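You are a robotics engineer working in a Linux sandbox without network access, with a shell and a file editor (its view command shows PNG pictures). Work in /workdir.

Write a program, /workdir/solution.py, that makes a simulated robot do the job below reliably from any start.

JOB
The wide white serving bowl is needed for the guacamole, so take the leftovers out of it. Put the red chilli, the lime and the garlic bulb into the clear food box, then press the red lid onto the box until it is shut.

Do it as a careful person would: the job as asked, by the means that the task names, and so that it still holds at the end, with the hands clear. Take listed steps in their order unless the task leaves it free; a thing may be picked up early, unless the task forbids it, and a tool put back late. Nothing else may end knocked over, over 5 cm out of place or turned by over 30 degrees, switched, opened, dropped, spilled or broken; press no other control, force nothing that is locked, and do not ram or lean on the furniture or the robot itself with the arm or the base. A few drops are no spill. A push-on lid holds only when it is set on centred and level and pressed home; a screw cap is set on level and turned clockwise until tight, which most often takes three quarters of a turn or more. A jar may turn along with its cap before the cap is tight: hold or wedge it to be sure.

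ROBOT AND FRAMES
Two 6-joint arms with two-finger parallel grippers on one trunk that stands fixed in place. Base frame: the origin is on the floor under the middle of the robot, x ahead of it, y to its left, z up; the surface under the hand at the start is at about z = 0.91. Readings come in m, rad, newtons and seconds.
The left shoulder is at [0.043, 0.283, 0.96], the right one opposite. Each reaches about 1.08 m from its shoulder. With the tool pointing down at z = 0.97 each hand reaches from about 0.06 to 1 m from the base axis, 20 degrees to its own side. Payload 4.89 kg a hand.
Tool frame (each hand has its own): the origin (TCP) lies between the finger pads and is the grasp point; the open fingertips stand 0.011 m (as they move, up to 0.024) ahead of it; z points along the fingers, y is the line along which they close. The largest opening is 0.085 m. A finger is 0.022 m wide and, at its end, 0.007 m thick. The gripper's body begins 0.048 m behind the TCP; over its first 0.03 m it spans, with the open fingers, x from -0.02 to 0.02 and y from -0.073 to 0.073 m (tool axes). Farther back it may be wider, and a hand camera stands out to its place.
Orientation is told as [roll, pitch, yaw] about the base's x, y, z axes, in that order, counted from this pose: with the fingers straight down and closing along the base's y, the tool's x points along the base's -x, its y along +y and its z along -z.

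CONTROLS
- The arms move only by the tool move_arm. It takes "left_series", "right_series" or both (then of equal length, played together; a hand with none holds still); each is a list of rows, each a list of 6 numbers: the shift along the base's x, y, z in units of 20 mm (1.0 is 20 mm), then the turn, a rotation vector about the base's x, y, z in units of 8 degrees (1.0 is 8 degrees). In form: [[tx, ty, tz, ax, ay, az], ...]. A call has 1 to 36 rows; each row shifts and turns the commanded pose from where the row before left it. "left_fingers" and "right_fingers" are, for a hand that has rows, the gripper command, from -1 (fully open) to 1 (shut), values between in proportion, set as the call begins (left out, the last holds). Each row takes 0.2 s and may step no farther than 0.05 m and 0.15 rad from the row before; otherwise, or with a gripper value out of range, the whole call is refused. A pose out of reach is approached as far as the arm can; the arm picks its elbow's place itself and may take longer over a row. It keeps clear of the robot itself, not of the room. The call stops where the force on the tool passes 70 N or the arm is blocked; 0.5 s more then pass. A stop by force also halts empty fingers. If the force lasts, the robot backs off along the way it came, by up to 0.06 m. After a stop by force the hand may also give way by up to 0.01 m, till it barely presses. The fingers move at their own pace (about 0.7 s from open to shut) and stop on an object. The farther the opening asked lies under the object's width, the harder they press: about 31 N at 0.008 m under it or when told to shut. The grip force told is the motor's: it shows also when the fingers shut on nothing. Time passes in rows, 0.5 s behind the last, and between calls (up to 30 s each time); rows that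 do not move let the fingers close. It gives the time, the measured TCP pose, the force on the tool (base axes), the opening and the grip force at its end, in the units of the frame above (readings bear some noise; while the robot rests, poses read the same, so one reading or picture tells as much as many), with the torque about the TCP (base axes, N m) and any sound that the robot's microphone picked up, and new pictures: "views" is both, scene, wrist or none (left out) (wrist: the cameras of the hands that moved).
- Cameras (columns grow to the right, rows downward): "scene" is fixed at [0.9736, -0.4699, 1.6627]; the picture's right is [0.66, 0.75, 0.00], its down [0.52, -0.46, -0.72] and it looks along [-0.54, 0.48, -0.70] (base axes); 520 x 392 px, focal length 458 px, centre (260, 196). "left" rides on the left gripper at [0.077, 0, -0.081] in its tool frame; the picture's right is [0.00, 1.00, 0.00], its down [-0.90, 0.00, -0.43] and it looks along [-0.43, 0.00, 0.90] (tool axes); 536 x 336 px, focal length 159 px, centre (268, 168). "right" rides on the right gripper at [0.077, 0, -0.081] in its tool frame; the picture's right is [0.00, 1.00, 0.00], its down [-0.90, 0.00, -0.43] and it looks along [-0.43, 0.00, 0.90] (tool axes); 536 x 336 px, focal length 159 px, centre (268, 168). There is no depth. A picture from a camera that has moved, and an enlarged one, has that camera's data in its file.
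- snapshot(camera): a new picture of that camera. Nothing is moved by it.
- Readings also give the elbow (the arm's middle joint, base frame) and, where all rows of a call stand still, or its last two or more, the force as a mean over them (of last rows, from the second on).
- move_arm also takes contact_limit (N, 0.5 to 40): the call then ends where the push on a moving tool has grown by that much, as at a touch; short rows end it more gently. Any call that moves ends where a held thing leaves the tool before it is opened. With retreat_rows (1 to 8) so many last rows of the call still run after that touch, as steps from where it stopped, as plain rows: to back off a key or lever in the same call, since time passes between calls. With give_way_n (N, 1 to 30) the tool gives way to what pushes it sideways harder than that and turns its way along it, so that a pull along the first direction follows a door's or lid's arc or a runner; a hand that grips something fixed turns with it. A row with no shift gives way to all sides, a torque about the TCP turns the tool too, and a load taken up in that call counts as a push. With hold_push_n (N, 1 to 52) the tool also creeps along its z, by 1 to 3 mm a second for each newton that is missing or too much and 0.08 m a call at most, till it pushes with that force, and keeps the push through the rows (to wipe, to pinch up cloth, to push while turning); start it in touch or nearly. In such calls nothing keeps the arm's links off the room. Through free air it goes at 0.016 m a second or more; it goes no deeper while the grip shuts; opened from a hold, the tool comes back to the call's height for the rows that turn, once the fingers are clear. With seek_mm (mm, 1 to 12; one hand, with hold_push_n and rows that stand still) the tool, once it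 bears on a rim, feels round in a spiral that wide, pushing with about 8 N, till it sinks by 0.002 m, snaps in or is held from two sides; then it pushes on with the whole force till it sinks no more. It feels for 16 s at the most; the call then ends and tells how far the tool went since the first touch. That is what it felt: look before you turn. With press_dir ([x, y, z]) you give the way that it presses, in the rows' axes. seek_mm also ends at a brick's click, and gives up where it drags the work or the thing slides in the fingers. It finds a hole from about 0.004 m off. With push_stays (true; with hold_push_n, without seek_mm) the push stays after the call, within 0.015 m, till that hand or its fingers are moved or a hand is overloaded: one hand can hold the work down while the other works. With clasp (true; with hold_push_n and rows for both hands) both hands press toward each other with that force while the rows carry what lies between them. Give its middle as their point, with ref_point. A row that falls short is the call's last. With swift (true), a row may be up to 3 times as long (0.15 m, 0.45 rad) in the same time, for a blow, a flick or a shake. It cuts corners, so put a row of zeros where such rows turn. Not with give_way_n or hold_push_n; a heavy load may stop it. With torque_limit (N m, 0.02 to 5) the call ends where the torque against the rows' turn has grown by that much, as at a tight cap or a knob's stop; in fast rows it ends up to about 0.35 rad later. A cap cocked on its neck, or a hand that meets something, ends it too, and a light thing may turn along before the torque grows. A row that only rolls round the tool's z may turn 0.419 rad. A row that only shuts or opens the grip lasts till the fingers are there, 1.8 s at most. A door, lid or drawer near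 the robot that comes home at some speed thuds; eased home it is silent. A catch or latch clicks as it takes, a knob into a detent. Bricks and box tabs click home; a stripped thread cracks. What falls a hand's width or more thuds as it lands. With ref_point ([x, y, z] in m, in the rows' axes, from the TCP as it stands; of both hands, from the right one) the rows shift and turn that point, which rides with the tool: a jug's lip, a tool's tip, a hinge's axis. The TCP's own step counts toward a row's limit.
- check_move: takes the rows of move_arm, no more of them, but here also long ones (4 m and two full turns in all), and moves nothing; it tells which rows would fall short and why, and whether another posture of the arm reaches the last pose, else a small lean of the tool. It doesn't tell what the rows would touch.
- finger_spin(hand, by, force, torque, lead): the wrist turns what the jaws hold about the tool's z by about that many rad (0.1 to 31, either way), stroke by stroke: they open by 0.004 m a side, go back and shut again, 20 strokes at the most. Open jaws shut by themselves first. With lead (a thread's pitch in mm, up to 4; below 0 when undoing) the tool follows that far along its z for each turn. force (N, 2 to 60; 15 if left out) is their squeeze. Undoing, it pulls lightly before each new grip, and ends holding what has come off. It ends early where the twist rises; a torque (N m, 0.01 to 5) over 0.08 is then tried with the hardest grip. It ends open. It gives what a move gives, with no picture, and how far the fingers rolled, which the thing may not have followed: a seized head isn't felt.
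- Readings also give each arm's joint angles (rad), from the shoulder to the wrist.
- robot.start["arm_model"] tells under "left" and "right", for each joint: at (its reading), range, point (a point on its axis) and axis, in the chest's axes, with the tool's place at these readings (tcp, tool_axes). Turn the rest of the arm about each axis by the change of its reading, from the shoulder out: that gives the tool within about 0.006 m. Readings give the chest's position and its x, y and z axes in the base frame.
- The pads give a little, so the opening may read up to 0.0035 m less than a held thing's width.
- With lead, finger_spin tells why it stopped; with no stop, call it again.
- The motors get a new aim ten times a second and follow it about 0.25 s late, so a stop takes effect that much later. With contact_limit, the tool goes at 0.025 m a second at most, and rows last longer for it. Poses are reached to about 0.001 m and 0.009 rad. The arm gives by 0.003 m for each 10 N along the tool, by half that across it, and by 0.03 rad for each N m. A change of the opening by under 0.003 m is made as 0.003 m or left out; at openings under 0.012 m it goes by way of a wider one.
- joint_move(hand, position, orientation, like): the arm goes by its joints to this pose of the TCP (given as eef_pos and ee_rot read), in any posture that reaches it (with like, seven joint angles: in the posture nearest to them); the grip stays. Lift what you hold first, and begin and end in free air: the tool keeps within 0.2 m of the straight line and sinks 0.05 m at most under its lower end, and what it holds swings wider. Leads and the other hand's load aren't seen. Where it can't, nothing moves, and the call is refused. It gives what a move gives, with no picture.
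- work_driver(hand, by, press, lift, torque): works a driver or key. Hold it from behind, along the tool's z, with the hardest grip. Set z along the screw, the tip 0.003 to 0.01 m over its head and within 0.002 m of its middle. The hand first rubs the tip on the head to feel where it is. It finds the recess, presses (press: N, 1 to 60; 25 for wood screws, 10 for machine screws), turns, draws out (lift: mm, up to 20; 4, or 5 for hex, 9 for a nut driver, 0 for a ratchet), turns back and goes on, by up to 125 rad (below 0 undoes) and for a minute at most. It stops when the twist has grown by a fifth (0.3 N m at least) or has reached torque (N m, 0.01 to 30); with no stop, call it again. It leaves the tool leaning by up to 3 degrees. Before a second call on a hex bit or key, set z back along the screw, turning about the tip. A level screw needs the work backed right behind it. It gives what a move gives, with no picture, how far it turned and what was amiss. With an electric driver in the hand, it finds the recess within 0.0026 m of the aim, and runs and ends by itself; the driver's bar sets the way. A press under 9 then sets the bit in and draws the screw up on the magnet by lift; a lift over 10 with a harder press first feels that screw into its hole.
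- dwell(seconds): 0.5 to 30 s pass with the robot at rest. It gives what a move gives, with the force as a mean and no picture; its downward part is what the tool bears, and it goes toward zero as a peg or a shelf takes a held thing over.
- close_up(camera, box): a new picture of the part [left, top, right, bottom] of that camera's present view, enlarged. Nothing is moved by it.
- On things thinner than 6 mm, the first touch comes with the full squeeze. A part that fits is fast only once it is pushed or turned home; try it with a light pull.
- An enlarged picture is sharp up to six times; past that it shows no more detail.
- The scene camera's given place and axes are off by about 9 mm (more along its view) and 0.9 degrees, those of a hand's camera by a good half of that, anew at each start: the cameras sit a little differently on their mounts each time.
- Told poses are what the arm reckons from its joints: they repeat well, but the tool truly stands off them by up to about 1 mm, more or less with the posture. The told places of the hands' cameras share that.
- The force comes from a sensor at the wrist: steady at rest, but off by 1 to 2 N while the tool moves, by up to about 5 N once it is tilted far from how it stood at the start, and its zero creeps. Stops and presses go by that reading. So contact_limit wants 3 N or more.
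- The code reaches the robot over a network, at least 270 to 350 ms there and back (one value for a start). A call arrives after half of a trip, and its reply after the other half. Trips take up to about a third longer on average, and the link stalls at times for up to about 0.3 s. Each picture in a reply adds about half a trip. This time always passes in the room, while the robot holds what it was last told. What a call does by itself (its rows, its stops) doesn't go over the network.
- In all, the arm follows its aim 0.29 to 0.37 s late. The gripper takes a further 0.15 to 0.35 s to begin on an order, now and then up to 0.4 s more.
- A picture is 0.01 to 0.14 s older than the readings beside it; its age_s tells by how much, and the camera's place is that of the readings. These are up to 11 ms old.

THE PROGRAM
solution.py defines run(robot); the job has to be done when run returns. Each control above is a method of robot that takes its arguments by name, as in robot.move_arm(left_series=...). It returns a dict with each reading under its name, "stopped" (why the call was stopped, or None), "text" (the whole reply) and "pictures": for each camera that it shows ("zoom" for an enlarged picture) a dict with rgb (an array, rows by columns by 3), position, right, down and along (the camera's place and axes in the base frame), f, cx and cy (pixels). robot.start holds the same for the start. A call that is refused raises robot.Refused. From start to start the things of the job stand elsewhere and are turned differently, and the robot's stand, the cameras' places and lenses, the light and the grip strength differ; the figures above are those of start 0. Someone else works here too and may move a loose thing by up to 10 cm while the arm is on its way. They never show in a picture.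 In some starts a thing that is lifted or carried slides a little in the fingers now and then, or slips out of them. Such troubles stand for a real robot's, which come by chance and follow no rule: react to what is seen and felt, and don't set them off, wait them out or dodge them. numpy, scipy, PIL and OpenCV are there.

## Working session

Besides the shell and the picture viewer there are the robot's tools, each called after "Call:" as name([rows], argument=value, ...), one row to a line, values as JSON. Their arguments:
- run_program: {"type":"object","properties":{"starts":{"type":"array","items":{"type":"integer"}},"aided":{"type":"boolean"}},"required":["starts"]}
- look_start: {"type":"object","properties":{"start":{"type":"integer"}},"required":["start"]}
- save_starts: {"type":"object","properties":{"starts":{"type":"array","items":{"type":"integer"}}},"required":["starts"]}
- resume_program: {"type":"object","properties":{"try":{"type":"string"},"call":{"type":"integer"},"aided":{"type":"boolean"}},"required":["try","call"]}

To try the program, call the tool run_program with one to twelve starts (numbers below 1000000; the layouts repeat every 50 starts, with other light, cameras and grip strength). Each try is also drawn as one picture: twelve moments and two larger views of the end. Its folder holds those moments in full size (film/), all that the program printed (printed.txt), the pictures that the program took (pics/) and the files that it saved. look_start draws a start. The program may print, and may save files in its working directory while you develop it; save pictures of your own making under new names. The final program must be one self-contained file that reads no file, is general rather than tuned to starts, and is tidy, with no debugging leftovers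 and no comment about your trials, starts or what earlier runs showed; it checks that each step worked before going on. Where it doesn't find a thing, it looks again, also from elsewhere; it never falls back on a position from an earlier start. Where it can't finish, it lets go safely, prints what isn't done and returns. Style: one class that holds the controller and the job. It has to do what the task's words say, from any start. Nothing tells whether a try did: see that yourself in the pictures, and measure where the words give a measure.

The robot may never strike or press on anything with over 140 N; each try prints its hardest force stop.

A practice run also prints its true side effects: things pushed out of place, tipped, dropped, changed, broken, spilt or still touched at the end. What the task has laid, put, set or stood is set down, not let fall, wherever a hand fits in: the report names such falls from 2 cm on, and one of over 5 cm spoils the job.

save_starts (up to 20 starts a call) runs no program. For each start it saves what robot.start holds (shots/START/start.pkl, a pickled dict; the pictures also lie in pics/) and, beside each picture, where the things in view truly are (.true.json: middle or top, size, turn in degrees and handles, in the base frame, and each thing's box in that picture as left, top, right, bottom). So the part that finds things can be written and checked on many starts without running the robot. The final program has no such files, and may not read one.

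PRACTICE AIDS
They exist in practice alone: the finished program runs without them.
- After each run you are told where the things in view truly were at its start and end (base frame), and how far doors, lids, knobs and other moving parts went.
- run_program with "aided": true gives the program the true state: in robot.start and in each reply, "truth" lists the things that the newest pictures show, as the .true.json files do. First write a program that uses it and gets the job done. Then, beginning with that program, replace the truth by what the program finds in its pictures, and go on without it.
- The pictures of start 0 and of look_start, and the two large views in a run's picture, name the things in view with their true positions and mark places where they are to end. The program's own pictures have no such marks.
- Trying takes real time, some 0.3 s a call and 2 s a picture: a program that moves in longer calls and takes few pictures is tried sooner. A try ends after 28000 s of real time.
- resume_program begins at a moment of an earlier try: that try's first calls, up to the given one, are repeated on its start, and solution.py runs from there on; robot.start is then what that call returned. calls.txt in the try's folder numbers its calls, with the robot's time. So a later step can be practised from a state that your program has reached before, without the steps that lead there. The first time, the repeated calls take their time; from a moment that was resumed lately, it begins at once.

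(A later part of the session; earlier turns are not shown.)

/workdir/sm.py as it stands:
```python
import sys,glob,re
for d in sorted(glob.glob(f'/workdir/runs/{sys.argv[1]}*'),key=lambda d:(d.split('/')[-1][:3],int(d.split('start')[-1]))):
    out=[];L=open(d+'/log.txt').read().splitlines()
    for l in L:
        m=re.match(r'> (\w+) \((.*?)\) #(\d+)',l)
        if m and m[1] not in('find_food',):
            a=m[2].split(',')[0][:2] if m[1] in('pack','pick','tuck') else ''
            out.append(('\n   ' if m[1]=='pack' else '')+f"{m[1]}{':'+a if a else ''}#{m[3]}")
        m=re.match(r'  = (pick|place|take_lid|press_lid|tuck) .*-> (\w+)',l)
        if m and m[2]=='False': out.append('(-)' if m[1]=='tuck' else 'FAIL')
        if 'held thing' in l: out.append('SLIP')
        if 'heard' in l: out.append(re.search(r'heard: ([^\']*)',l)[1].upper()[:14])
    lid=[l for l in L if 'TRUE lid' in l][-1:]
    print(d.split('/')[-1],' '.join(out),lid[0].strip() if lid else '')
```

```bash
cd /workdir && sed -n 1142,1375p main.py; cat dev/stale.py
```

```text
    # ------------------------------------------------------------------ handling the lid

    @staticmethod
    def tool_for(grip, lid):
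        """The tool's pose when it has a grip, given in the lid's frame, on the lid in this pose."""
        return lid.position + lid.axes @ grip.position, lid.axes @ grip.axes

    def seat(self, end):
        """The pose of the lid on the box's rim, turned by `end` against the box."""
        box = self.things["box"]
        return Record(position=np.append(box.position[:2], BOX_RIM), axes=box.axes @ self.turn(end * UP))

    def off_seat(self):
        """How far the lid's corners lie from their places on the box, sideways and in height."""
        lid, corners = self.things["lid"], np.array([*product((-0.07, 0.07), (-0.035, 0.035), (0,))])
        seat = self.seat(np.pi * (lid.axes[:, 0] @ self.things["box"].axes[:, 0] < 0))
        gaps = lid.position - seat.position + corners @ (lid.axes - seat.axes).T
        return np.linalg.norm(gaps[:, :2], axis=1).max(), gaps[:, 2].max()

    def plan_pinch(self, view, avoid):
        """The hand and the grip on a long side of the lid's rim that let it be taken up and laid on the box most upright."""
        lid, best = self.things["lid"], Record(cost=np.inf)
        beside = self.grid((-0.03, 0.03, 0.06, 0.09), 0.0015, 0) @ lid.axes.T
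        for hand, side, flip, lean, end in product(SIDE, (-1, 1), (0, np.pi), np.radians([0, -8, 8, -16, 16, -24, 24]), (0, np.pi)):
            axes = self.attitude(flip, (0, lean, 0))
            tip = np.array([0, side * LID_GRIP, LID_PANEL + FINGER_HALF_WIDTH * abs(np.sin(lean))])
            grip = Record(position=tip - self.tip_ahead(LID_OPENING) * axes[:, 2], axes=axes)
            poses = [self.tool_for(grip, lid), self.tool_for(grip, self.seat(end))]
            if not all(self.reaches(hand, position + lift * UP, axes) for position, axes in poses for lift in (0, 0.025)):
                continue
            yaws = [self.yaw_and_tilt(hand, *pose)[0] for pose in poses]
            cost = 4 * abs(lean) + 0.2 * abs(yaws[1] - yaws[0]) + 0.6 * (side == avoid)
            cost += 0.3 * (1 - self.counter_texture(view, lid.position + side * beside)[1].mean())
            cost += 40 * max(0, 0.006 - self.clearance(self.hand_points(LID_OPENING) @ poses[0][1].T + poses[0][0], None).min())
            for yaw, (position, _) in zip(yaws, poses):
                cost += np.linalg.norm(position - self.base[hand]) + 0.04 * abs(yaw - self.middle_yaw(hand, position))
            if cost < best.cost:
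                best = Record(cost=cost, hand=hand, side=side, grip=grip, end=end)
        if not np.isfinite(best.cost):
            raise RuntimeError("no hand reaches both the lid and the box")
        return best

    def reachable(self, hand, position, axes):
        """The pose itself or, if the arm is too short for it, the same place with the tool leaning."""
        if self.reaches(hand, position, axes):
            return position, axes
        return self.leaning_pose(hand, position, self.yaw_and_tilt(hand, position, axes)[0])

    def take_lid(self, pinch):
        """Pinches the lid's rim, with the inner finger on its panel; tells whether the rim is between the fingers."""
        hand, lid = pinch.hand, self.things["lid"]
        position, axes = self.tool_for(pinch.grip, lid)
        self.make_room(hand, self.things["box"].position)
        self.travel(hand, *self.reachable(hand, position + 0.07 * lid.axes[:, 2], axes), opening=LID_OPENING)
        if not self.measure("lid", self.view(hand, self.snapshot(hand))) or np.linalg.norm(self.things["lid"].position - lid.position) > 0.015:
            return False
        lid = self.things["lid"]
        (position, axes), normal = self.tool_for(pinch.grip, lid), lid.axes[:, 2]
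        depth = 0.004 if lid.position[2] == COUNTER else 0.002
        self.move(hand, (position + 0.045 * normal, axes))
        if self.move(hand, (position + 0.008 * normal, axes), step=0.005, touch=4):
            self.move(hand, (position - depth * normal, axes), step=0.0012, touch=3)
            self.set_fingers(hand, 0)
            if abs(self.opening(hand) - LID_RIM_WIDTH) < 0.003:
                self.held = Record(name="lid", hand=hand, grip=pinch.grip, taken_at=self.aim[hand])
                return True
            self.set_fingers(hand, LID_OPENING)
        self.shift(hand, 0.04 * normal, step=0.012)
        return False

    def lid_in_hand(self, position, axes):
        """The pose of the held lid when the tool has this pose."""
        turned = axes @ self.held.grip.axes.T
        return Record(position=position - turned @ self.held.grip.position, axes=turned)

    def carry_lid(self, lid):
        """Brings the held lid level to a pose over the box; it stays low until it has to rise for the box or the bowl."""
        hand, grip = self.held.hand, self.held.grip
        start = self.lid_in_hand(*self.aim[hand])
        yaws = [self.yaw_and_tilt(hand, *self.tool_for(grip, pose))[0] for pose in (start, lid)]
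        rim = self.outline(*SHAPES["lid"].outline, 0.01)[0]
        height = COUNTER + 0.025 if start.position[2] < COUNTER + 0.004 else max(start.position[2], BOX_RIM + 0.015)
        goals, last = [], start
        for part in np.linspace(0, 1, 2 + int(max(np.linalg.norm(lid.position - start.position) / 0.025, abs(yaws[1] - yaws[0]) / 0.1))):
            pose = Record(position=start.position + part * (lid.position - start.position),
                          axes=self.turn((min(1, part / 0.7) - 1) * (yaws[1] - yaws[0]) * UP) @ lid.axes)
            box_gap, bowl_gap = (self.outward(name, pose.position + rim @ pose.axes.T).min() for name in ("box", "bowl"))
            needed = BOWL_RIM + 0.015 if bowl_gap < 0.008 else BOX_RIM + 0.015 if box_gap < 0.025 or bowl_gap < 0.06 else 0
            stations, height = [last, pose] if needed > height or part == 0 else [pose], max(height, needed)
            goals += [self.reachable(hand, *self.tool_for(grip, Record(position=np.append(at.position[:2], height), axes=at.axes))) for at in stations]
            last = pose
        self.move(hand, *goals, step=0.03)

    def check_pinch(self, view):
        """Measures how the lid lies between the fingers; tells whether it is seen there."""
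        position, axes = self.pose(self.held.hand)
        found = self.fit_outline("lid", [view], self.lid_in_hand(position, axes), range(6))
        if found.sure:
            self.held.grip = Record(position=(position - found.position) @ found.axes, axes=found.axes.T @ axes)
        return found.sure

    def lay_lid(self, end):
        """Lays the held lid on the box, aligned by a picture that shows both."""
        held, hand = self.held, self.held.hand
        for spread in (1, 1, 1.7, 1.7):
            box, beside = self.things["box"], self.seat(end)
            position, axes = self.tool_for(held.grip, beside)
            beside.position += spread * (0.45 * (beside.position - position) - 0.018 * axes[:, 0]) * (1, 1, 0)
            self.carry_lid(beside)
            if not self.still_holding():
                return
            view = self.view(hand, self.snapshot(hand))
            if self.measure("box", view):
                if self.check_pinch(view) and np.linalg.norm(self.things["box"].position - box.position) < 0.012:
                    break
            elif not self.detect("box", view):
                self.locate("box", hand, (hand,))
        else:
            return self.let_go()
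        position, axes = self.tool_for(held.grip, self.seat(end))
        self.move(hand, (np.append(position[:2], self.aim[hand][0][2] - 0.005), axes), (position + 0.001 * UP, axes), step=0.012)
        self.move(hand, (position + 0.001 * UP, axes))
        self.release()
        self.shift(hand, 0.025 * UP, step=0.012)

    def nudge_lid(self, hand):
        """Pushes a lid that hangs askew from its low side, so that its high side drops over the rim too; tells whether it pushed."""
        lid, box = self.things["lid"], self.things["box"]
        slope, offset = lid.axes[:, 2] @ box.axes, (lid.position - box.position) @ box.axes
        k = 0 if abs(slope[0]) > 0.02 and abs(slope[1]) < 0.1 else 1
        way = -box.axes[:, k] * np.copysign(1, slope[k] if abs(slope[k]) > 0.02 else offset[k])
        half = SHAPES["lid"].outline[k]
        edge = lid.position - half * way + (0.003 - half * abs(slope[k])) * UP
        hand, best = self.handiest(edge - 0.02 * way + 0.06 * UP, hand), Record(cost=np.inf)
        for flip, tilt in product((0, np.pi), self.tilts(8, 16, 26)):
            axes = self.attitude(self.heading(way) + flip, box.axes @ tilt)
            opening = 0.06 if k and abs(axes[2, 1]) < 0.01 else 0.01
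            points = self.hand_points(opening) @ axes.T
            tips = points[points[:, 2] < points[:, 2].min() + 0.016]
            touching = edge - np.cross(UP, way) * (tips @ np.cross(UP, way)).mean() - way * (tips @ way).max() - UP * tips[:, 2].min()
            start = touching - 0.006 * way
            cost = 20 * np.linalg.norm(tilt) + abs(self.yaw_and_tilt(hand, start, axes)[0] - self.yaw_and_tilt(hand, *self.aim[hand])[0])
            clear = np.maximum(self.outward("bowl", start + points), (start + points)[:, 2] - BOWL_RIM).min() > 0.005
            if cost < best.cost and clear and self.reaches(hand, start + 0.04 * UP, axes):
                best = Record(cost=cost, start=start, touching=touching, axes=axes, opening=opening)
        if not np.isfinite(best.cost):
            return False
        self.travel(hand, best.start + 0.04 * UP, best.axes, opening=best.opening)
        if self.move(hand, (best.start, best.axes), step=0.004, touch=3):
            push = max(0.002, (box.position - lid.position) @ way) + 0.0015
            self.move(hand, (best.touching + push * way, best.axes), step=0.0015, touch=8)
            self.shift(hand, -0.004 * way)
        self.shift(hand, 0.04 * UP, step=0.015)
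        return True

    def press_lid(self, hand):
        """Presses on the middle of the lid with shut fingers; tells whether it snapped home and stays there with the hand away."""
        middle = np.append(self.things["lid"].position[:2], LID_SHUT + LID_PANEL)
        yaw = self.yaw_and_tilt(hand, *self.aim[hand])[0]
        axes = self.leaning_pose(hand, middle + 0.03 * UP, yaw, self.tip_ahead(0) * UP)[1]
        position = middle - self.tip_ahead(0) * axes[:, 2] + FINGER_HALF_WIDTH * abs(axes[2, 0]) * UP
        self.travel(hand, position + 0.03 * UP, axes, opening=0)
        if self.has_moved("lid", hand, 0.012):
            return False
        self.heard = ""
        self.move(hand, (position - 0.025 * UP, axes), step=0.002, touch=LID_FORCE)
        home = self.pose(hand)[0][2] < position[2] + 0.004 and "snap" in self.heard
        self.move(hand, (position + 0.03 * UP, axes), step=0.008)
        if home:
            self.park(hand)
        return home and "pop" not in self.heard

    def close_box(self):
        """Lays the lid on the box, eases it over the rim and presses it; takes it up again if it slips away or will not snap."""
        hand, avoid, remedies, nudges_left = "right", 0, [], 8
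        for _ in range(24):
            if "lid" in self.things:
                hand = self.handiest(self.things["lid"].position + 0.05 * UP, hand)
            view = self.locate("lid", hand)
            sideways, height = self.off_seat()
            if not (sideways < 0.016 and -0.016 < height < 0.014):
                remedies = []
            if not remedies:
                pinch = self.plan_pinch(view, avoid)
                hand, avoid = pinch.hand, pinch.side
                if self.take_lid(pinch):
                    self.lay_lid(pinch.end)
                    avoid, remedies = 0, ["nudge", "nudge", "press", "nudge", "press"]
            elif remedies[0] == "nudge" and height > -0.005 and nudges_left and self.nudge_lid(hand):
                remedies, nudges_left = remedies[1:], nudges_left - 1
            elif self.press_lid(hand):
                self.undone.remove("lid")
                return
            else:
                remedies = remedies[remedies.index("press") + 1:]
        raise RuntimeError("the lid would not shut")

    # ------------------------------------------------------------------ the job

    def look_around(self):
        """Calibrates the hand cameras on the counter's pattern and gets a first fix on the box, the bowl and the lid."""
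        pictures = {hand: [self.robot.start["pictures"][hand]] for hand in SIDE}
        for stations in LOOKOUTS:
            for x, y, height, yaw in stations:
                self.play({hand: self.path(hand, [(np.array([x, side * y, COUNTER + height]), self.attitude(side * yaw))], 0.045) for hand, side in SIDE.items()})
                for hand in SIDE:
                    pictures[hand].append(self.snapshot(hand))
            if all([self.calibrate(hand, pictures[hand]) for hand in SIDE]):
                break
        views = [self.view(hand, picture) for hand in SIDE for picture in pictures[hand]]
        for name in SHAPES:
            found = self.search(name, views, WORK_AREA)
            if found.score > 0.55:
                self.things[name] = self.fit_outline(name, views, found)
        for name in INSIDES:
            if name not in self.things:
                self.locate(name, "left")

    def run(self):
        try:
            self.look_around()
            for name in FOODS:
                self.pack(name)
            self.close_box()
        except (RuntimeError, self.robot.Refused) as trouble:
            print(f"Stopped, because {trouble}. Not done: {', '.join(self.undone)}.")
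            self.let_go()
        for hand in SIDE:
            self.park(hand)


def run(robot):
    LeftoverPacker(robot).run()


# ---- stale beliefs, to try the recovery
_rng = np.random.default_rng()
_done = set()
def _stale(self, names, size, tag):
    if tag in _done:
        return
    _done.add(tag)
    for _ in range(200):
        a = _rng.uniform(0, 2 * np.pi); d = size * np.array([np.cos(a), np.sin(a), 0]); spin = self.turn(_rng.uniform(-0.35, 0.35) * UP)
        c = self.things[names[0]].position + d
        if 0.42 < c[0] < 0.76 and all(np.linalg.norm((c - t.position)[:2]) > (0.22 if "bowl" in (k, names[0]) else 0.15) for k, t in self.things.items() if k not in names):
            break
    for name in names:
        old = self.things[name]
        self.update(name, Record(position=old.position + d, axes=spin @ old.axes))
    print("> STALE", tag, names, d.round(3), file=_LOG)
def _hook(method, before=None, after=None):
    inner = getattr(LeftoverPacker, method)
    def outer(self, *a, **k):
        if before: before(self, *a)
        out = inner(self, *a, **k)
        if after: after(self, *a)
        return out
    setattr(LeftoverPacker, method, outer)
_hook("look_around", after=lambda s: [_stale(s, [n], 0.09, "first " + n) for n in ("box", "bowl", "lid") if n in s.things])
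_hook("carrier", before=lambda s, name: name == "lime" and _stale(s, ["bowl"], 0.07, "pick"))
_hook("check_grip", after=lambda s: s.held.name == "lime" and _stale(s, ["box"], 0.07, "place"))
_hook("tuck", before=lambda s, name, t: name == "lime" and _stale(s, ["box"], 0.05, "tuck"))
_hook("plan_pinch", before=lambda s, *a: _stale(s, ["lid"], 0.08, "pinch"))
_hook("lay_lid", before=lambda s, *a: _stale(s, ["box"], 0.09, "lay"))
_hook("press_lid", before=lambda s, *a: _stale(s, ["box", "lid"], 0.06, "press"))
```

```bash
cd /workdir && ls -d tries/065* 2>/dev/null || ls -d */065* ; cat lg.sh; cat dev/wrap.py; python3 sm.py 065
```

```text
runs/065_start106
runs/065_start107
runs/065_start108
runs/065_start110
runs/065_start111
runs/065_start114
#!/bin/sh
# lg.sh run from-pattern nlines
sed -n "/$2/,\$p" $(ls -d runs/$1 runs/$1* 2>/dev/null | head -1)/log.txt | grep -v "${4:-spot lime\|spot garlic\|fit_outline\|find_food}" | sed 's/: the force on the t.*/ TOUCH/; s/ (left hand)//; s/ (right hand)//; s/stopped in //; s/^ *//' | cut -c1-200 | head -$3


# ---- development wrapper
import time as _time, pickle as _pickle
_LOG = open("log.txt", "w")
def _fmt(v):
    if isinstance(v, np.ndarray):
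        return str(np.round(v, 4).tolist()) if v.size <= 3 else (f"R(h={np.degrees(np.arctan2(v[1,0],v[0,0])):.1f},z={np.round(v[:,2],2).tolist()})" if v.shape == (3, 3) else f"arr{v.shape}")
    if isinstance(v, Record):
        return "view" if hasattr(v, "rgb") else "{" + " ".join(f"{k}={_fmt(x)}" for k, x in vars(v).items()) + "}"
    if isinstance(v, (float, np.floating)):
        return f"{v:.4f}"
    if isinstance(v, (tuple, list)):
        return "(" + ",".join(_fmt(x) for x in v[:4]) + ")"
        return "{" + " ".join(str(k) for k in v) + "}"
    return str(v)
class _Spy:
    def __init__(self, robot):
        self._r = robot; self.start = robot.start; self.Refused = robot.Refused; self.truth = {}; self.n = 0; self.t = 0; self.seen = set(); self.last = {}
    def __getattr__(self, name):
        def call(**kw):
            r = getattr(self._r, name)(**kw); self.n += 1; self.t = r.get("t", self.t)
            for x in r.get("truth") or []:
                key = (x.get("centre"), x.get("yaw"), x.get("tilt"))
                if x["name"] not in self.seen:
                    self.seen.add(x["name"]); print("      THING", x["name"], x.get("centre"), x.get("size"), x.get("foot_top_z"), file=_LOG)
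                if x["name"] in ("chilli", "lime", "garlic bulb", "food box", "lid", "serving bowl") and self.truth.get(x["name"]) != key:
                    self.truth[x["name"]] = key; print(f"      TRUE {x['name']} {key}", file=_LOG)
            if name == "move_arm":
                h = "left" if "left_series" in kw else "right"
                now = np.array(r[h+'_eef_pos']); was = self.last.get(h, np.array(self.start[h+'_eef_pos']))
                err = np.round((now - was - 0.02 * np.array(kw[h+'_series'])[:, :3].sum(0)) * 1000, 1).tolist()
                self.last = {s: np.array(r[s+'_eef_pos']) for s in SIDE}
                heard = [l for l in r["text"].splitlines() if l.startswith("heard")]
                print(f"    #{self.n} t={self.t} {h[0]} rows={len(kw[h+'_series'])} {r[h+'_eef_pos']} {r[h+'_ee_rot']} w={r[h+'_width']}/{r[h+'_finger_force']} F={r[h+'_contact_force']} {str(r['stopped'] or '')[:48] + (r['stopped'] or '')[-_TAIL:]} {heard or ''} E={err}", file=_LOG)
            _LOG.flush()
            return r
        return call
_DUMP = []; _TAIL = 1
def _trace(name):
    inner = getattr(LeftoverPacker, name)
    def outer(self, *a, **k):
        if name in _ENTER:
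            print(f"> {name} {_fmt(a[:2])} #{self.robot.n}", file=_LOG)
        out = inner(self, *a, **k)
        if name == "check_pinch":
            g = self.held.grip; print("  grip", _fmt(g.position), np.round(np.degrees(Rotation.from_matrix(g.axes @ TOOL_DOWN).as_euler("ZYX")), 2), file=_LOG)
        print(f"  = {name} {a[0] if a and isinstance(a[0], str) else ''} -> {_fmt(out)}", file=_LOG); _LOG.flush()
        if name in ("spot", "fit_outline") and _SAVE:
            _DUMP.append((name, a, k, out, self.robot.n, dict(self.things), dict(self.robot.truth)))
        return out
    setattr(LeftoverPacker, name, outer)
_SAVE = True
_ENTER = ("pack", "pick", "place", "tuck", "find_food", "search_counter", "take_lid", "lay_lid", "nudge_lid", "press_lid", "let_go", "set_aside")
for _n in _ENTER + ("spot", "fit_outline", "plan_grasp", "plan_release", "plan_tuck", "calibrate", "plan_pinch", "check_pinch", "off_seat", "rough_lid"):
    if hasattr(LeftoverPacker, _n):
        _trace(_n)
def run(robot):
    packer = LeftoverPacker(_Spy(robot))
    try:
        packer.run()
    finally:
        _pickle.dump((packer.tone, packer.mount, _DUMP), open("dump.pkl", "wb"))
        print("sim time", packer.robot.t, "calls", packer.robot.n)
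065_start106 
   pack:ch#9 set_aside#16 pick:ga#16 pick:ch#31 place#39 tuck:ch#55 tuck:ch#63 (-) 
   pack:li#63 pick:li#66 FAIL pick:li#71 place#79 tuck:li#105 
   pack:ga#111 pick:ga#114 place#122 take_lid#142 FAIL take_lid#146 lay_lid#152 SLIP TRUE lid ([0.729, -0.173, 0.951], -115.0, 47)
065_start107 
   pack:ch#9 set_aside#12 pick:ga#12 pick:ch#28 place#36 tuck:ch#52 tuck:ch#62 (-) 
   pack:li#62 pick:li#65 FAIL pick:li#70 place#78 tuck:li#99 
   pack:ga#105 pick:ga#108 place#116 take_lid#132 FAIL take_lid#136 lay_lid#142 press_lid#152 FAIL take_lid#156 lay_lid#162 nudge_lid#172 press_lid#179 SNAP TRUE lid ([0.744, -0.124, 0.969], -122.0, 0)
065_start108 
   pack:ch#9 set_aside#16 pick:ga#16 pick:ch#31 place#39 tuck:ch#62 tuck:ch#70 (-) 
   pack:li#70 pick:li#73 FAIL pick:li#78 place#86 tuck:li#112 
   pack:ga#118 pick:ga#121 place#129 take_lid#145 FAIL take_lid#152 lay_lid#158 press_lid#176 SNAP TRUE lid ([0.499, -0.095, 0.969], -176.0, 0)
065_start110 
   pack:ch#9 set_aside#15 pick:ga#15 set_aside#30 pick:li#30 pick:ch#46 place#54 tuck:ch#72 tuck:ch#80 (-) 
   pack:li#80 pick:li#83 FAIL pick:li#88 place#96 tuck:li#117 
   pack:ga#123 pick:ga#126 place#134 take_lid#150 FAIL take_lid#154 lay_lid#160 press_lid#183 FAIL take_lid#187 lay_lid#194 press_lid#204 SNAP TRUE lid ([0.498, -0.001, 0.969], -26.0, 0)
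065_start111 
   pack:ch#9 set_aside#12 pick:ga#12 pick:ch#27 place#35 tuck:ch#52 tuck:ch#60 (-) 
   pack:li#60 pick:li#63 FAIL pick:li#71 place#79 pick:li#109 place#117 tuck:li#130 
   pack:ga#136 pick:ga#139 place#147 take_lid#163 FAIL take_lid#167 FAIL take_lid#171 lay_lid#177 nudge_lid#187 nudge_lid#194 press_lid#201 SNAP TRUE lid ([0.577, 0.016, 0.969], -91.0, 0)
065_start114 
   pack:ch#9 set_aside#15 pick:ga#15 pick:ch#31 place#39 tuck:ch#55 tuck:ch#63 (-) 
   pack:li#63 pick:li#66 FAIL pick:li#71 place#79 tuck:li#102 
   pack:ga#108 pick:ga#111 place#119 take_lid#138 FAIL take_lid#142 lay_lid#148 SLIP THUD TRUE lid ([0.321, -0.069, 0.903], 0.0, 89)
```

```bash
cd /workdir && ./lg.sh 065_start111 "> place.*#79" 70 "spot lime\|spot garlic\|fit_outline\|spot chilli"; echo; ./lg.sh 065_start114 "> lay_lid" 40 "spot lime\|spot garlic"
```

```text
> place () #79
= plan_release  -> {cost=0.0026 position=[0.5632, 0.0107, 0.9515] over=[0.5632, 0.0107, 1.0223] axes=R(h=161.3,z=[0.18, -0.21, -0.96]) opening=0.0545 fall=0.0013}
TRUE lime ([0.623, 0.004, 1.069], -17.0, 4)
#80 t=173.8 l rows=10 [0.6255, 0.0027, 1.079] [0.0, 0.002, -0.346] w=0.0455/11.5 F=[0.6, -0.3, -1.1]   E=[-0.6, 0.6, -0.6]
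TRUE lime ([0.623, 0.004, 1.056], -17.0, 4)
#81 t=175.0 l rows=1 [0.6256, 0.0028, 1.0659] [0.0, 0.002, -0.347] w=0.0455/11.1 F=[0.3, -0.4, -0.3]   E=[0.1, 0.1, -0.1]
> STALE place ['box'] [-0.07   0.007  0.   ]
= plan_release  -> {cost=0.0024 position=[0.4953, 0.0131, 0.9489] over=[0.4953, 0.0131, 1.0203] axes=R(h=172.5,z=[0.23, -0.33, -0.91]) opening=0.0545 fall=0.0006}
TRUE lime ([0.493, 0.01, 1.009], -2.0, 22)
#85 t=182.0 l rows=8 [0.495, 0.0132, 1.0203] [-0.304, -0.29, -0.133] w=0.0453/11.2 F=[0.1, -0.6, -0.6]   E=[-0.1, -0.3, 1.1]
TRUE lime ([0.494, 0.01, 1.009], -2.0, 22)
TRUE lime ([0.494, 0.01, 0.937], -2.0, 22)
#88 t=188.5 l rows=18 [0.4956, 0.0128, 0.9474] [-0.304, -0.29, -0.133] w=0.0453/11.0 F=[0.5, 0.2, -0.3]   E=[0.6, -0.4, -1.5]
TRUE lime ([0.499, 0.003, 0.933], -8.0, 0)
#89 t=190.1 l rows=1 [0.4956, 0.0127, 0.9474] [-0.304, -0.29, -0.133] w=0.0545/0.9 F=[0.2, -0.3, 0.4]   E=[0.0, -0.1, 0.0]
#90 t=192.6 l rows=8 [0.4949, 0.0137, 1.0203] [-0.304, -0.29, -0.133] w=0.0545/0.1 F=[0.8, -0.6, -0.4]   E=[-0.4, 0.7, 0.0]
= place  -> True
> find_food (lime,box) #90
#91 t=194.6 l rows=5 [0.5584, 0.0184, 1.0674] [0.004, 0.0, -0.176] w=0.0545/0.0 F=[-0.3, -0.9, 0.1]   E=[0.3, -0.4, 0.4]
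#94 t=198.3 l rows=4 [0.6274, 0.0113, 1.0665] [0.004, 0.002, -0.176] w=0.0545/0.0 F=[0.0, -0.7, 0.8]   E=[-0.3, -0.2, -0.9]
#97 t=202.5 l rows=10 [0.7985, 0.2397, 1.1083] [0.002, 0.0, -0.176] w=0.0545/0.1 F=[0.6, -0.9, 0.4]   E=[0.2, -0.2, 0.3]
#100 t=206.6 l rows=10 [0.6282, 0.0124, 1.0674] [0.002, -0.002, -0.176] w=0.0545/0.1 F=[0.1, -0.1, 0.7]   E=[0.5, 1.0, 0.6]
#103 t=211.2 l rows=12 [0.5787, -0.0351, 1.0591] [-0.002, -0.002, -1.478] w=0.0545/0.0 F=[0.6, -0.6, 0.3]   E=[0.9, -0.7, -0.3]
#105 t=215.0 l rows=10 [0.7474, 0.1928, 1.1087] [-0.002, 0.0, -1.477] w=0.0545/0.2 F=[0.4, -0.7, 0.5]   E=[-0.4, -0.3, 0.2]
#108 t=219.5 l rows=12 [0.7983, 0.2399, 1.0587] [0.0, 0.0, -0.176] w=0.0545/0.0 F=[0.0, -1.1, 1.0]   E=[0.3, 0.5, -0.5]
= find_food lime -> None
= plan_grasp lime -> {score=-0.0072 position=[0.4979, 0.0077, 0.9496] axes=R(h=168.8,z=[0.03, 0.14, -0.99]) opening=0.0720 width=0.0480 room=0.0068}
> pick (lime,left) #109
#110 t=224.0 l rows=12 [0.4954, -0.0058, 1.0485] [0.138, 0.004, -0.192] w=0.0725/0.2 F=[0.9, -0.5, 1.0]   E=[0.3, -0.0, 0.2]
#112 t=229.3 l rows=19 [0.4965, 0.0066, 0.9621] [0.138, 0.004, -0.192] w=0.0725/0.0 F=[0.1, -1.0, 0.7]   E=[-1.3, 0.5, 0.2]
#113 t=232.0 l rows=9 [0.4988, 0.0074, 0.9493] [0.138, 0.004, -0.192] w=0.0725/0.0 F=[0.5, -0.5, 0.7]   E=[0.9, -0.3, -0.3]
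TRUE lime ([0.5, 0.009, 0.933], -8.0, 2)
#114 t=233.8 l rows=1 [0.4987, 0.0073, 0.9492] [0.145, -0.002, -0.192] w=0.0504/0.1 F=[0.4, -0.9, 1.7]   E=[-0.1, -0.1, -0.1]
#115 t=234.9 l rows=1 [0.4987, 0.0073, 0.9492] [0.145, -0.002, -0.192] w=0.0504/0.1 F=[0.1, -0.9, 1.5]   E=[0.0, 0.0, 0.0]
TRUE lime ([0.5, 0.01, 0.933], -9.0, 2)
#116 t=236.5 l rows=1 [0.4987, 0.0074, 0.9494] [0.145, -0.002, -0.192] w=0.0453/11.8 F=[0.4, -0.8, 1.7]   E=[0.0, 0.1, 0.2]
TRUE chilli ([0.594, 0.016, 0.921], -87.0, 71)
TRUE food box ([0.574, 0.02, 0.94], 89.0, 0)
TRUE lime ([0.497, -0.003, 1.032], -9.0, 2)
#117 t=239.2 l rows=9 [0.4958, -0.0057, 1.0484] [0.145, -0.002, -0.192] w=0.0453/11.8 F=[0.5, -0.4, -0.3]   E=[-0.2, 0.6, -0.0]
= pick lime -> True
> place () #117
= plan_release  -> {cost=-0.0019 position=[0.5624, -0.0033, 0.9509] over=[0.5624, -0.0033, 1.0229] axes=R(h=176.4,z=[0.18, -0.21, -0.96]) opening=0.0543 fall=0.0000}
TRUE lime ([0.631, 0.018, 1.063], -3.0, 10)
#118 t=244.4 l rows=6 [0.6295, 0.017, 1.0797] [0.003, -0.002, -0.088] w=0.0453/11.6 F=[-0.1, -0.4, 0.5]   E=[0.0, -0.2, -0.1]
TRUE lime ([0.631, 0.018, 1.05], -3.0, 10)
#119 t=245.6 l rows=1 [0.6299, 0.017, 1.0667] [0.003, -0.002, -0.086] w=0.0453/11.5 F=[0.2, -1.0, -0.1]   E=[0.4, 0.0, -0.0]
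= plan_release  -> {cost=0.0006 position=[0.5644, 0.007, 0.9531] over=[0.5644, 0.007, 1.0248] axes=R(h=165.0,z=[0.19, -0.2, -0.96]) opening=0.0543 fall=0.0003}
TRUE lime ([0.569, 0.004, 1.009], -13.0, 23)
#123 t=252.4 l rows=7 [0.5653, 0.0069, 1.0252] [-0.141, -0.241, -0.258] w=0.0453/11.5 F=[0.0, -0.2, -0.4]   E=[-0.1, -0.1, 0.7]
TRUE chilli ([0.595, 0.015, 0.921], -88.0, 70)
TRUE lime ([0.569, 0.004, 0.94], -12.0, 28)
#125 t=257.8 l rows=18 [0.5651, 0.0068, 0.956] [-0.141, -0.241, -0.258] w=0.0453/11.7 F=[0.4, -0.2, 1.8] row 18 TOUCH
TRUE chilli ([0.596, 0.015, 0.921], -89.0, 69)
TRUE lime ([0.569, 0.005, 0.94], -11.0, 30)
#126 t=259.4 l rows=1 [0.5651, 0.0068, 0.956] [-0.14, -0.241, -0.258] w=0.0545/0.2 F=[0.5, -0.1, 1.2]   E=[0.0, 0.0, 0.0]
#127 t=261.7 l rows=7 [0.5649, 0.007, 1.0244] [-0.14, -0.241, -0.258] w=0.0545/0.0 F=[0.8, -0.5, -0.1]   E=[0.5, -0.0, -0.4]
= place  -> True
> find_food (lime,box) #127
#128 t=263.5 l rows=4 [0.6305, 0.004, 1.0672] [0.003, 0.0, -0.283] w=0.0545/0.1 F=[-0.2, -0.3, 0.6]   E=[-0.4, -0.2, 0.6]
= find_food lime -> None
> STALE tuck ['box'] [0.017 0.047 0.   ]
> tuck (lime,0.0040) #130
= plan_tuck lime -> {cost=0.9333 way=[-0.1753, -0.9845, -0.0] over=[0.5956, 0.0944, 1.0156] start=[0.5956, 0.0944, 0.9536] end=[0.5906, 0.0665, 0.9536] axes=R(h=169.9,z=[0.0, 0.0, -1.0]) opening=0.000
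#131 t=267.5 l rows=5 [0.5956, 0.0946, 1.0155] [-0.002, -0.002, -0.175] w=0.0/26.0 F=[1.0, -1.3, 1.2]   E=[-0.0, 0.4, -0.3]
#132 t=269.8 l rows=16 [0.5954, 0.0947, 0.9951] [0.0, -0.002, -0.176] w=0.0/24.2 F=[0.8, -1.3, 0.7] row 7 TOUCH
#133 t=271.2 l rows=2 [0.5956, 0.0945, 1.0154] [0.0, -0.002, -0.176] w=0.0/25.7 F=[-0.2, -0.4, 1.0]   E=[0.2, -0.2, -0.2]
= tuck lime -> True
> find_food (lime,box) #133
#134 t=272.9 l rows=4 [0.6495, 0.0555, 1.0671] [0.0, -0.002, -0.176] w=0.0/25.5 F=[-0.5, -0.8, 0.8]   E=[0.3, -0.4, 0.3]

> lay_lid (3.1416) #148
TRUE lid ([0.636, -0.057, 0.995], 162.0, 0)
#149 t=322.7 r rows=36 [0.6251, -0.098, 1.0233] [-0.002, 0.003, -0.307] w=0.0121/43.5 F=[0.9, -0.9, -0.7]   E=[-0.1, 0.5, -0.5]
= fit_outline box -> {position=[0.6155, -0.0704, 0.968] axes=R(h=162.2,z=[0.0, 0.0, 1.0]) share=0.0000 sure=False}
= fit_outline box -> {position=[0.6498, -0.0457, 0.968] axes=R(h=84.6,z=[0.0, 0.0, 1.0]) share=0.4000 sure=False}
= fit_outline box -> {position=[0.6155, -0.0704, 0.968] axes=R(h=162.2,z=[0.0, 0.0, 1.0]) share=0.0000 sure=False}
= fit_outline box -> {position=[0.703, -0.4278, 0.968] axes=R(h=0.3,z=[0.0, 0.0, 1.0]) share=0.3088 sure=False}
TRUE lid ([0.68, -0.046, 1.038], 162.0, 0)
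#151 t=325.9 r rows=5 [0.669, -0.0874, 1.0668] [-0.002, 0.003, -0.307] w=0.0121/43.7 F=[0.2, -0.7, -0.3]   E=[-0.5, -0.1, -0.1]
= fit_outline box -> {position=[0.6155, -0.0704, 0.968] axes=R(h=162.2,z=[0.0, 0.0, 1.0]) share=0.0000 sure=False}
= fit_outline box -> {position=[0.6075, -0.1144, 0.968] axes=R(h=92.0,z=[0.0, 0.0, 1.0]) share=0.0000 sure=False}
= fit_outline box -> {position=[0.6155, -0.0704, 0.968] axes=R(h=162.2,z=[0.0, 0.0, 1.0]) share=0.0000 sure=False}
= fit_outline box -> {position=[0.7594, -0.4187, 0.968] axes=R(h=90.6,z=[0.0, 0.0, 1.0]) share=0.1184 sure=False}
TRUE lid ([0.605, 0.043, 1.121], 180.0, 0)
#154 t=329.8 r rows=6 [0.6066, 0.0006, 1.1494] [0.002, 0.002, 0.0] w=0.0121/43.4 F=[0.5, -0.8, -0.5]   E=[0.3, 0.2, 0.6]
= fit_outline box -> {position=[0.6126, -0.0872, 0.968] axes=R(h=173.4,z=[0.0, 0.0, 1.0]) share=0.0724 sure=False}
= fit_outline box -> {position=[0.902, 0.5117, 0.968] axes=R(h=52.7,z=[0.0, 0.0, 1.0]) share=0.1007 sure=False}
TRUE lid ([0.602, 0.224, 1.121], 94.0, 4)
#156 t=334.8 r rows=14 [0.5578, 0.2179, 1.1464] [0.054, 0.049, -1.504] w=0.0121/43.7 F=[0.3, -0.8, 0.0]   E=[0.5, 0.1, -0.5]
= fit_outline box -> {position=[0.6155, -0.0704, 0.968] axes=R(h=162.2,z=[0.0, 0.0, 1.0]) share=0.0000 sure=False}
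= fit_outline box -> {position=[0.9785, 0.1395, 0.968] axes=R(h=127.5,z=[0.0, 0.0, 1.0]) share=0.2035 sure=False}
TRUE lid ([0.321, -0.069, 0.903], 0.0, 89)
#158 t=339.1 r rows=15 [0.5949, -0.1591, 1.1489] [0.023, -0.005, -0.34] w=0.0/34.9 F=[0.4, -0.1, -0.1] row 12: the held thing le ['heard: thud'] E=[-12.2, 110.2, 0.0]
= fit_outline box -> {position=[0.617, -0.0683, 0.968] axes=R(h=162.4,z=[0.0, 0.0, 1.0]) share=0.0395 sure=False}
= fit_outline box -> {position=[0.6861, -0.014, 0.968] axes=R(h=174.7,z=[0.0, 0.0, 1.0]) share=0.8026 sure=True}
#160 t=342.9 r rows=8 [0.7395, -0.0328, 1.0666] [0.002, 0.004, -0.342] w=0.0/36.2 F=[0.3, -0.4, 0.0]   E=[-0.3, 0.2, -0.4]
= fit_outline box -> {position=[0.687, -0.0141, 0.968] axes=R(h=174.7,z=[0.0, 0.0, 1.0]) share=0.8684 sure=True}
```

```bash
cd /workdir && ./lg.sh 065_start110 "> lay_lid" 90 "spot lime\|spot garlic\|fit_outline"
```

```text
> lay_lid (0) #160
TRUE chilli ([0.493, -0.026, 0.921], 155.0, 72)
TRUE food box ([0.498, -0.001, 0.94], 155.0, 0)
TRUE lime ([0.482, 0.016, 0.937], -154.0, 0)
TRUE garlic bulb ([0.529, -0.017, 0.941], -146.0, 5)
TRUE lid ([0.463, 0.037, 0.994], -38.0, 0)
#161 t=366.4 r rows=16 [0.4372, 0.003, 1.0232] [-0.002, 0.005, -0.665] w=0.012/24.5 F=[0.2, -0.5, -0.5]   E=[0.5, -0.3, -0.6]
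TRUE lid ([0.431, -0.343, 0.994], -90.0, 0)
#163 t=372.4 r rows=18 [0.3877, -0.3444, 1.0234] [0.0, 0.009, -1.573] w=0.012/24.8 F=[-0.5, 0.6, -0.4]   E=[-0.1, -0.1, 0.2]
TRUE lid ([0.43, -0.343, 0.994], -90.0, 0)
TRUE lid ([0.455, -0.382, 1.038], -90.0, 0)
#165 t=375.8 r rows=5 [0.412, -0.3833, 1.0672] [-0.002, 0.007, -1.573] w=0.012/25.6 F=[0.1, 0.3, 0.1]   E=[0.5, 0.1, 0.2]
TRUE lid ([0.607, 0.042, 1.119], 0.0, 1)
#168 t=381.6 r rows=14 [0.6073, -0.0, 1.1483] [-0.005, 0.005, -0.007] w=0.012/24.9 F=[-0.5, -0.6, -0.7]   E=[-0.7, 0.3, -0.9]
TRUE lid ([0.602, 0.222, 1.119], -86.0, 4)
#170 t=386.6 r rows=14 [0.5576, 0.2173, 1.1465] [0.052, 0.051, -1.504] w=0.012/25.2 F=[-0.2, 0.5, 0.1]   E=[-0.4, 0.1, 0.7]
TRUE lid ([0.607, -0.228, 1.12], 0.0, 1)
#172 t=392.0 r rows=15 [0.6074, -0.2709, 1.1489] [-0.003, 0.007, -0.005] w=0.012/24.8 F=[0.0, 0.6, -0.4]   E=[0.5, -1.0, -0.1]
TRUE lid ([0.555, 0.04, 1.038], 0.0, 1)
#174 t=396.2 r rows=10 [0.5561, -0.003, 1.0669] [-0.003, 0.007, -0.007] w=0.012/24.7 F=[0.0, -0.5, 0.3]   E=[0.2, 0.3, -0.0]
TRUE lid ([0.54, 0.014, 1.038], -25.0, 0)
#176 t=399.2 r rows=7 [0.5226, -0.0244, 1.0671] [-0.002, 0.004, -0.442] w=0.012/24.8 F=[0.2, 0.7, -0.3]   E=[0.4, 0.8, 0.2]
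grip [0.0011, 0.0427, 0.0369] [-1.7989e+02 -1.2000e-01  1.1100e+00]
= check_pinch  -> True
TRUE lid ([0.498, -0.001, 0.981], -25.0, 1)
#178 t=402.5 r rows=9 [0.4804, -0.0406, 1.0096] [0.019, 0.0, -0.441] w=0.012/24.7 F=[-0.8, 0.0, 0.0]   E=[-0.3, -0.1, 0.6]
#179 t=403.7 r rows=1 [0.4804, -0.0406, 1.0096] [0.019, 0.0, -0.441] w=0.012/24.8 F=[-1.0, 0.0, 0.0]   E=[0.0, 0.0, 0.0]
TRUE garlic bulb ([0.528, -0.017, 0.941], -146.0, 5)
TRUE lid ([0.497, -0.001, 0.971], -25.0, 0)
#180 t=405.3 r rows=1 [0.4804, -0.0406, 1.0096] [0.019, 0.0, -0.441] w=0.0211/0.0 F=[-1.1, 0.3, 0.2]   E=[0.0, 0.0, 0.0]
#181 t=406.9 r rows=3 [0.4804, -0.0405, 1.0343] [0.019, 0.0, -0.441] w=0.0211/0.1 F=[0.0, 0.1, -0.1]   E=[0.0, 0.1, -0.3]
= lay_lid  -> None
#182 t=408.7 r rows=4 [0.5522, -0.027, 1.0709] [-0.004, 0.002, -0.441] w=0.0211/0.1 F=[-0.6, -0.3, -0.3]   E=[0.3, -0.6, -1.2]
= rough_lid  -> {position=[0.4985, -0.0032, 0.9645] axes=R(h=-25.2,z=[-0.02, -0.14, 0.99]) error=0.0001}
= off_seat  -> (0.0008,-0.0085)
> STALE press ['box', 'lid'] [0.022 0.056 0.   ]
> press_lid (right) #183
#184 t=412.0 r rows=5 [0.5196, 0.0543, 1.0296] [-0.002, 0.002, -0.441] w=0.0/19.3 F=[0.2, 0.2, 0.8]   E=[-0.5, 0.8, 1.0]
= rough_lid  -> {position=[0.4937, -0.0088, 0.9502] axes=R(h=149.4,z=[0.17, 0.09, 0.98]) error=0.0017}
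= press_lid right -> False
#186 t=414.9 r rows=5 [0.5499, -0.027, 1.0606] [-0.002, 0.002, -0.441] w=0.0/19.3 F=[-0.4, 1.2, -0.5]   E=[0.0, -0.1, -0.4]
= rough_lid  -> {position=[0.4973, -0.0029, 0.9653] axes=R(h=-25.3,z=[-0.04, -0.14, 0.99]) error=0.0001}
= off_seat  -> (0.0629,-0.0083)
= plan_pinch  -> {cost=1.2411 hand=left side=1 grip={position=[0.0, 0.0432, 0.0374] axes=R(h=-0.0,z=[0.0, 0.0, -1.0])} end=0}
> take_lid ({cost=1.2411 hand=left side=1 grip={position=[0.0, 0.0432, 0.0374] axes=R(h=-0.0,z=[0.0, 0.0, -1.0])} end=0}) #187
#188 t=419.7 r rows=14 [0.42, -0.5601, 1.1901] [0.003, 0.005, -0.002] w=0.0/19.5 F=[0.0, 0.4, -0.4]   E=[-0.0, -0.0, 0.5]
#189 t=424.7 l rows=18 [0.4806, -0.0409, 1.0706] [-0.007, 0.002, -0.443] w=0.0243/0.1 F=[0.1, 0.8, 0.9]   E=[0.3, 0.2, 0.0]
= rough_lid  -> {position=[0.4666, 0.0117, 0.9612] axes=R(h=-58.0,z=[-0.8, 0.23, 0.55]) error=0.0012}
#191 t=426.7 l rows=1 [0.4801, -0.0384, 1.0442] [-0.007, 0.002, -0.452] w=0.0243/0.1 F=[0.4, 0.2, 0.5]   E=[-0.0, -0.0, -0.1]
#192 t=429.3 l rows=8 [0.4801, -0.0386, 1.0077] [-0.007, 0.002, -0.452] w=0.0243/0.0 F=[-0.1, 0.3, 1.1]   E=[0.0, 0.2, 0.5]
TRUE lid ([0.498, -0.001, 0.971], -25.0, 0)
#193 t=432.1 l rows=9 [0.4799, -0.0385, 0.9983] [-0.007, 0.0, -0.452] w=0.0243/0.1 F=[0.0, -0.6, 1.2]   E=[-0.2, 0.2, 0.6]
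TRUE chilli ([0.494, -0.025, 0.921], 155.0, 71)
TRUE lime ([0.482, 0.018, 0.937], -155.0, 0)
TRUE garlic bulb ([0.53, -0.014, 0.94], -147.0, 1)
TRUE lid ([0.498, 0.0, 0.97], -26.0, 0)
#194 t=433.8 l rows=1 [0.4799, -0.0386, 0.9987] [-0.007, -0.009, -0.452] w=0.012/24.5 F=[0.1, 0.4, 4.4]   E=[0.0, -0.1, 0.4]
= take_lid  -> True
> lay_lid (0) #194
TRUE lid ([0.545, 0.061, 0.994], -27.0, 0)
#195 t=436.0 l rows=6 [0.5253, 0.0234, 1.0221] [-0.004, -0.002, -0.48] w=0.012/24.4 F=[0.9, 0.0, -1.0]   E=[-0.3, -0.6, -1.7]
TRUE lid ([0.545, 0.062, 0.994], -27.0, 0)
grip [0.0005, 0.0433, 0.0373] [-179.74   -0.88   -0.5 ]
= check_pinch  -> True
TRUE lid ([0.523, 0.009, 0.995], -25.0, 0)
#197 t=438.7 l rows=5 [0.505, -0.0289, 1.0238] [-0.012, -0.012, -0.438] w=0.012/24.5 F=[-0.1, 0.7, -0.3]   E=[0.4, 0.1, 0.5]
grip [0.0004, 0.0432, 0.0378] [-179.63   -0.49   -0.37]
= check_pinch  -> True
TRUE lid ([0.498, 0.0, 0.982], -25.0, 0)
#199 t=441.0 l rows=4 [0.4802, -0.0382, 1.0106] [-0.011, -0.003, -0.438] w=0.012/25.0 F=[0.0, 0.0, -0.9]   E=[-0.2, 0.3, 0.3]
#200 t=442.2 l rows=1 [0.4803, -0.0381, 1.0107] [-0.011, -0.003, -0.438] w=0.012/25.0 F=[-0.1, 0.1, -0.9]   E=[0.1, 0.1, 0.1]
TRUE lid ([0.498, -0.001, 0.971], -26.0, 0)
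#201 t=443.7 l rows=1 [0.4803, -0.0381, 1.0107] [-0.011, -0.003, -0.438] w=0.0211/0.0 F=[0.0, 0.1, -0.6]   E=[0.0, 0.0, 0.0]
#202 t=445.3 l rows=3 [0.4803, -0.0385, 1.035] [-0.011, -0.003, -0.438] w=0.0211/0.1 F=[0.4, 0.2, -0.9]   E=[0.0, -0.4, -0.7]
= lay_lid  -> None
#203 t=447.1 l rows=4 [0.5515, -0.0232, 1.0714] [0.0, 0.0, -0.438] w=0.0211/0.0 F=[0.0, 0.3, -0.1]   E=[0.6, 0.3, -0.5]
= rough_lid  -> {position=[0.4994, -0.0012, 0.9635] axes=R(h=-25.7,z=[-0.01, -0.15, 0.99]) error=0.0001}
= off_seat  -> (0.0011,-0.0087)
> press_lid (left) #204
#205 t=450.4 l rows=4 [0.499, 0.0, 1.0292] [0.002, 0.0, -0.438] w=0.0/19.8 F=[0.2, 0.7, -0.3]   E=[-0.5, -0.2, 0.9]
= rough_lid  -> {position=[0.499, 0.0008, 0.9585] axes=R(h=-24.0,z=[0.08, -0.02, 1.0]) error=0.0018}
TRUE lime ([0.483, 0.017, 0.937], -155.0, 0)
TRUE garlic bulb ([0.531, -0.014, 0.94], -147.0, 1)
TRUE lid ([0.498, -0.001, 0.969], -26.0, 0)
#207 t=457.4 l rows=28 [0.4995, -0.0006, 0.997] [0.002, -0.002, -0.438] w=0.0/14.8 F=[-0.6, 0.4, 3.0] row 27 TOUCH
#208 t=459.2 l rows=4 [0.4981, 0.0001, 1.028] [0.002, 0.0, -0.438] w=0.0/19.5 F=[1.1, 0.1, -0.5]   E=[-0.5, 0.4, -0.6]
#209 t=463.3 l rows=15 [0.4203, 0.5604, 1.1897] [-0.002, 0.0, 0.002] w=0.0/19.9 F=[0.7, -0.3, -0.8]   E=[0.8, 0.0, 0.3]
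= press_lid left -> True
```

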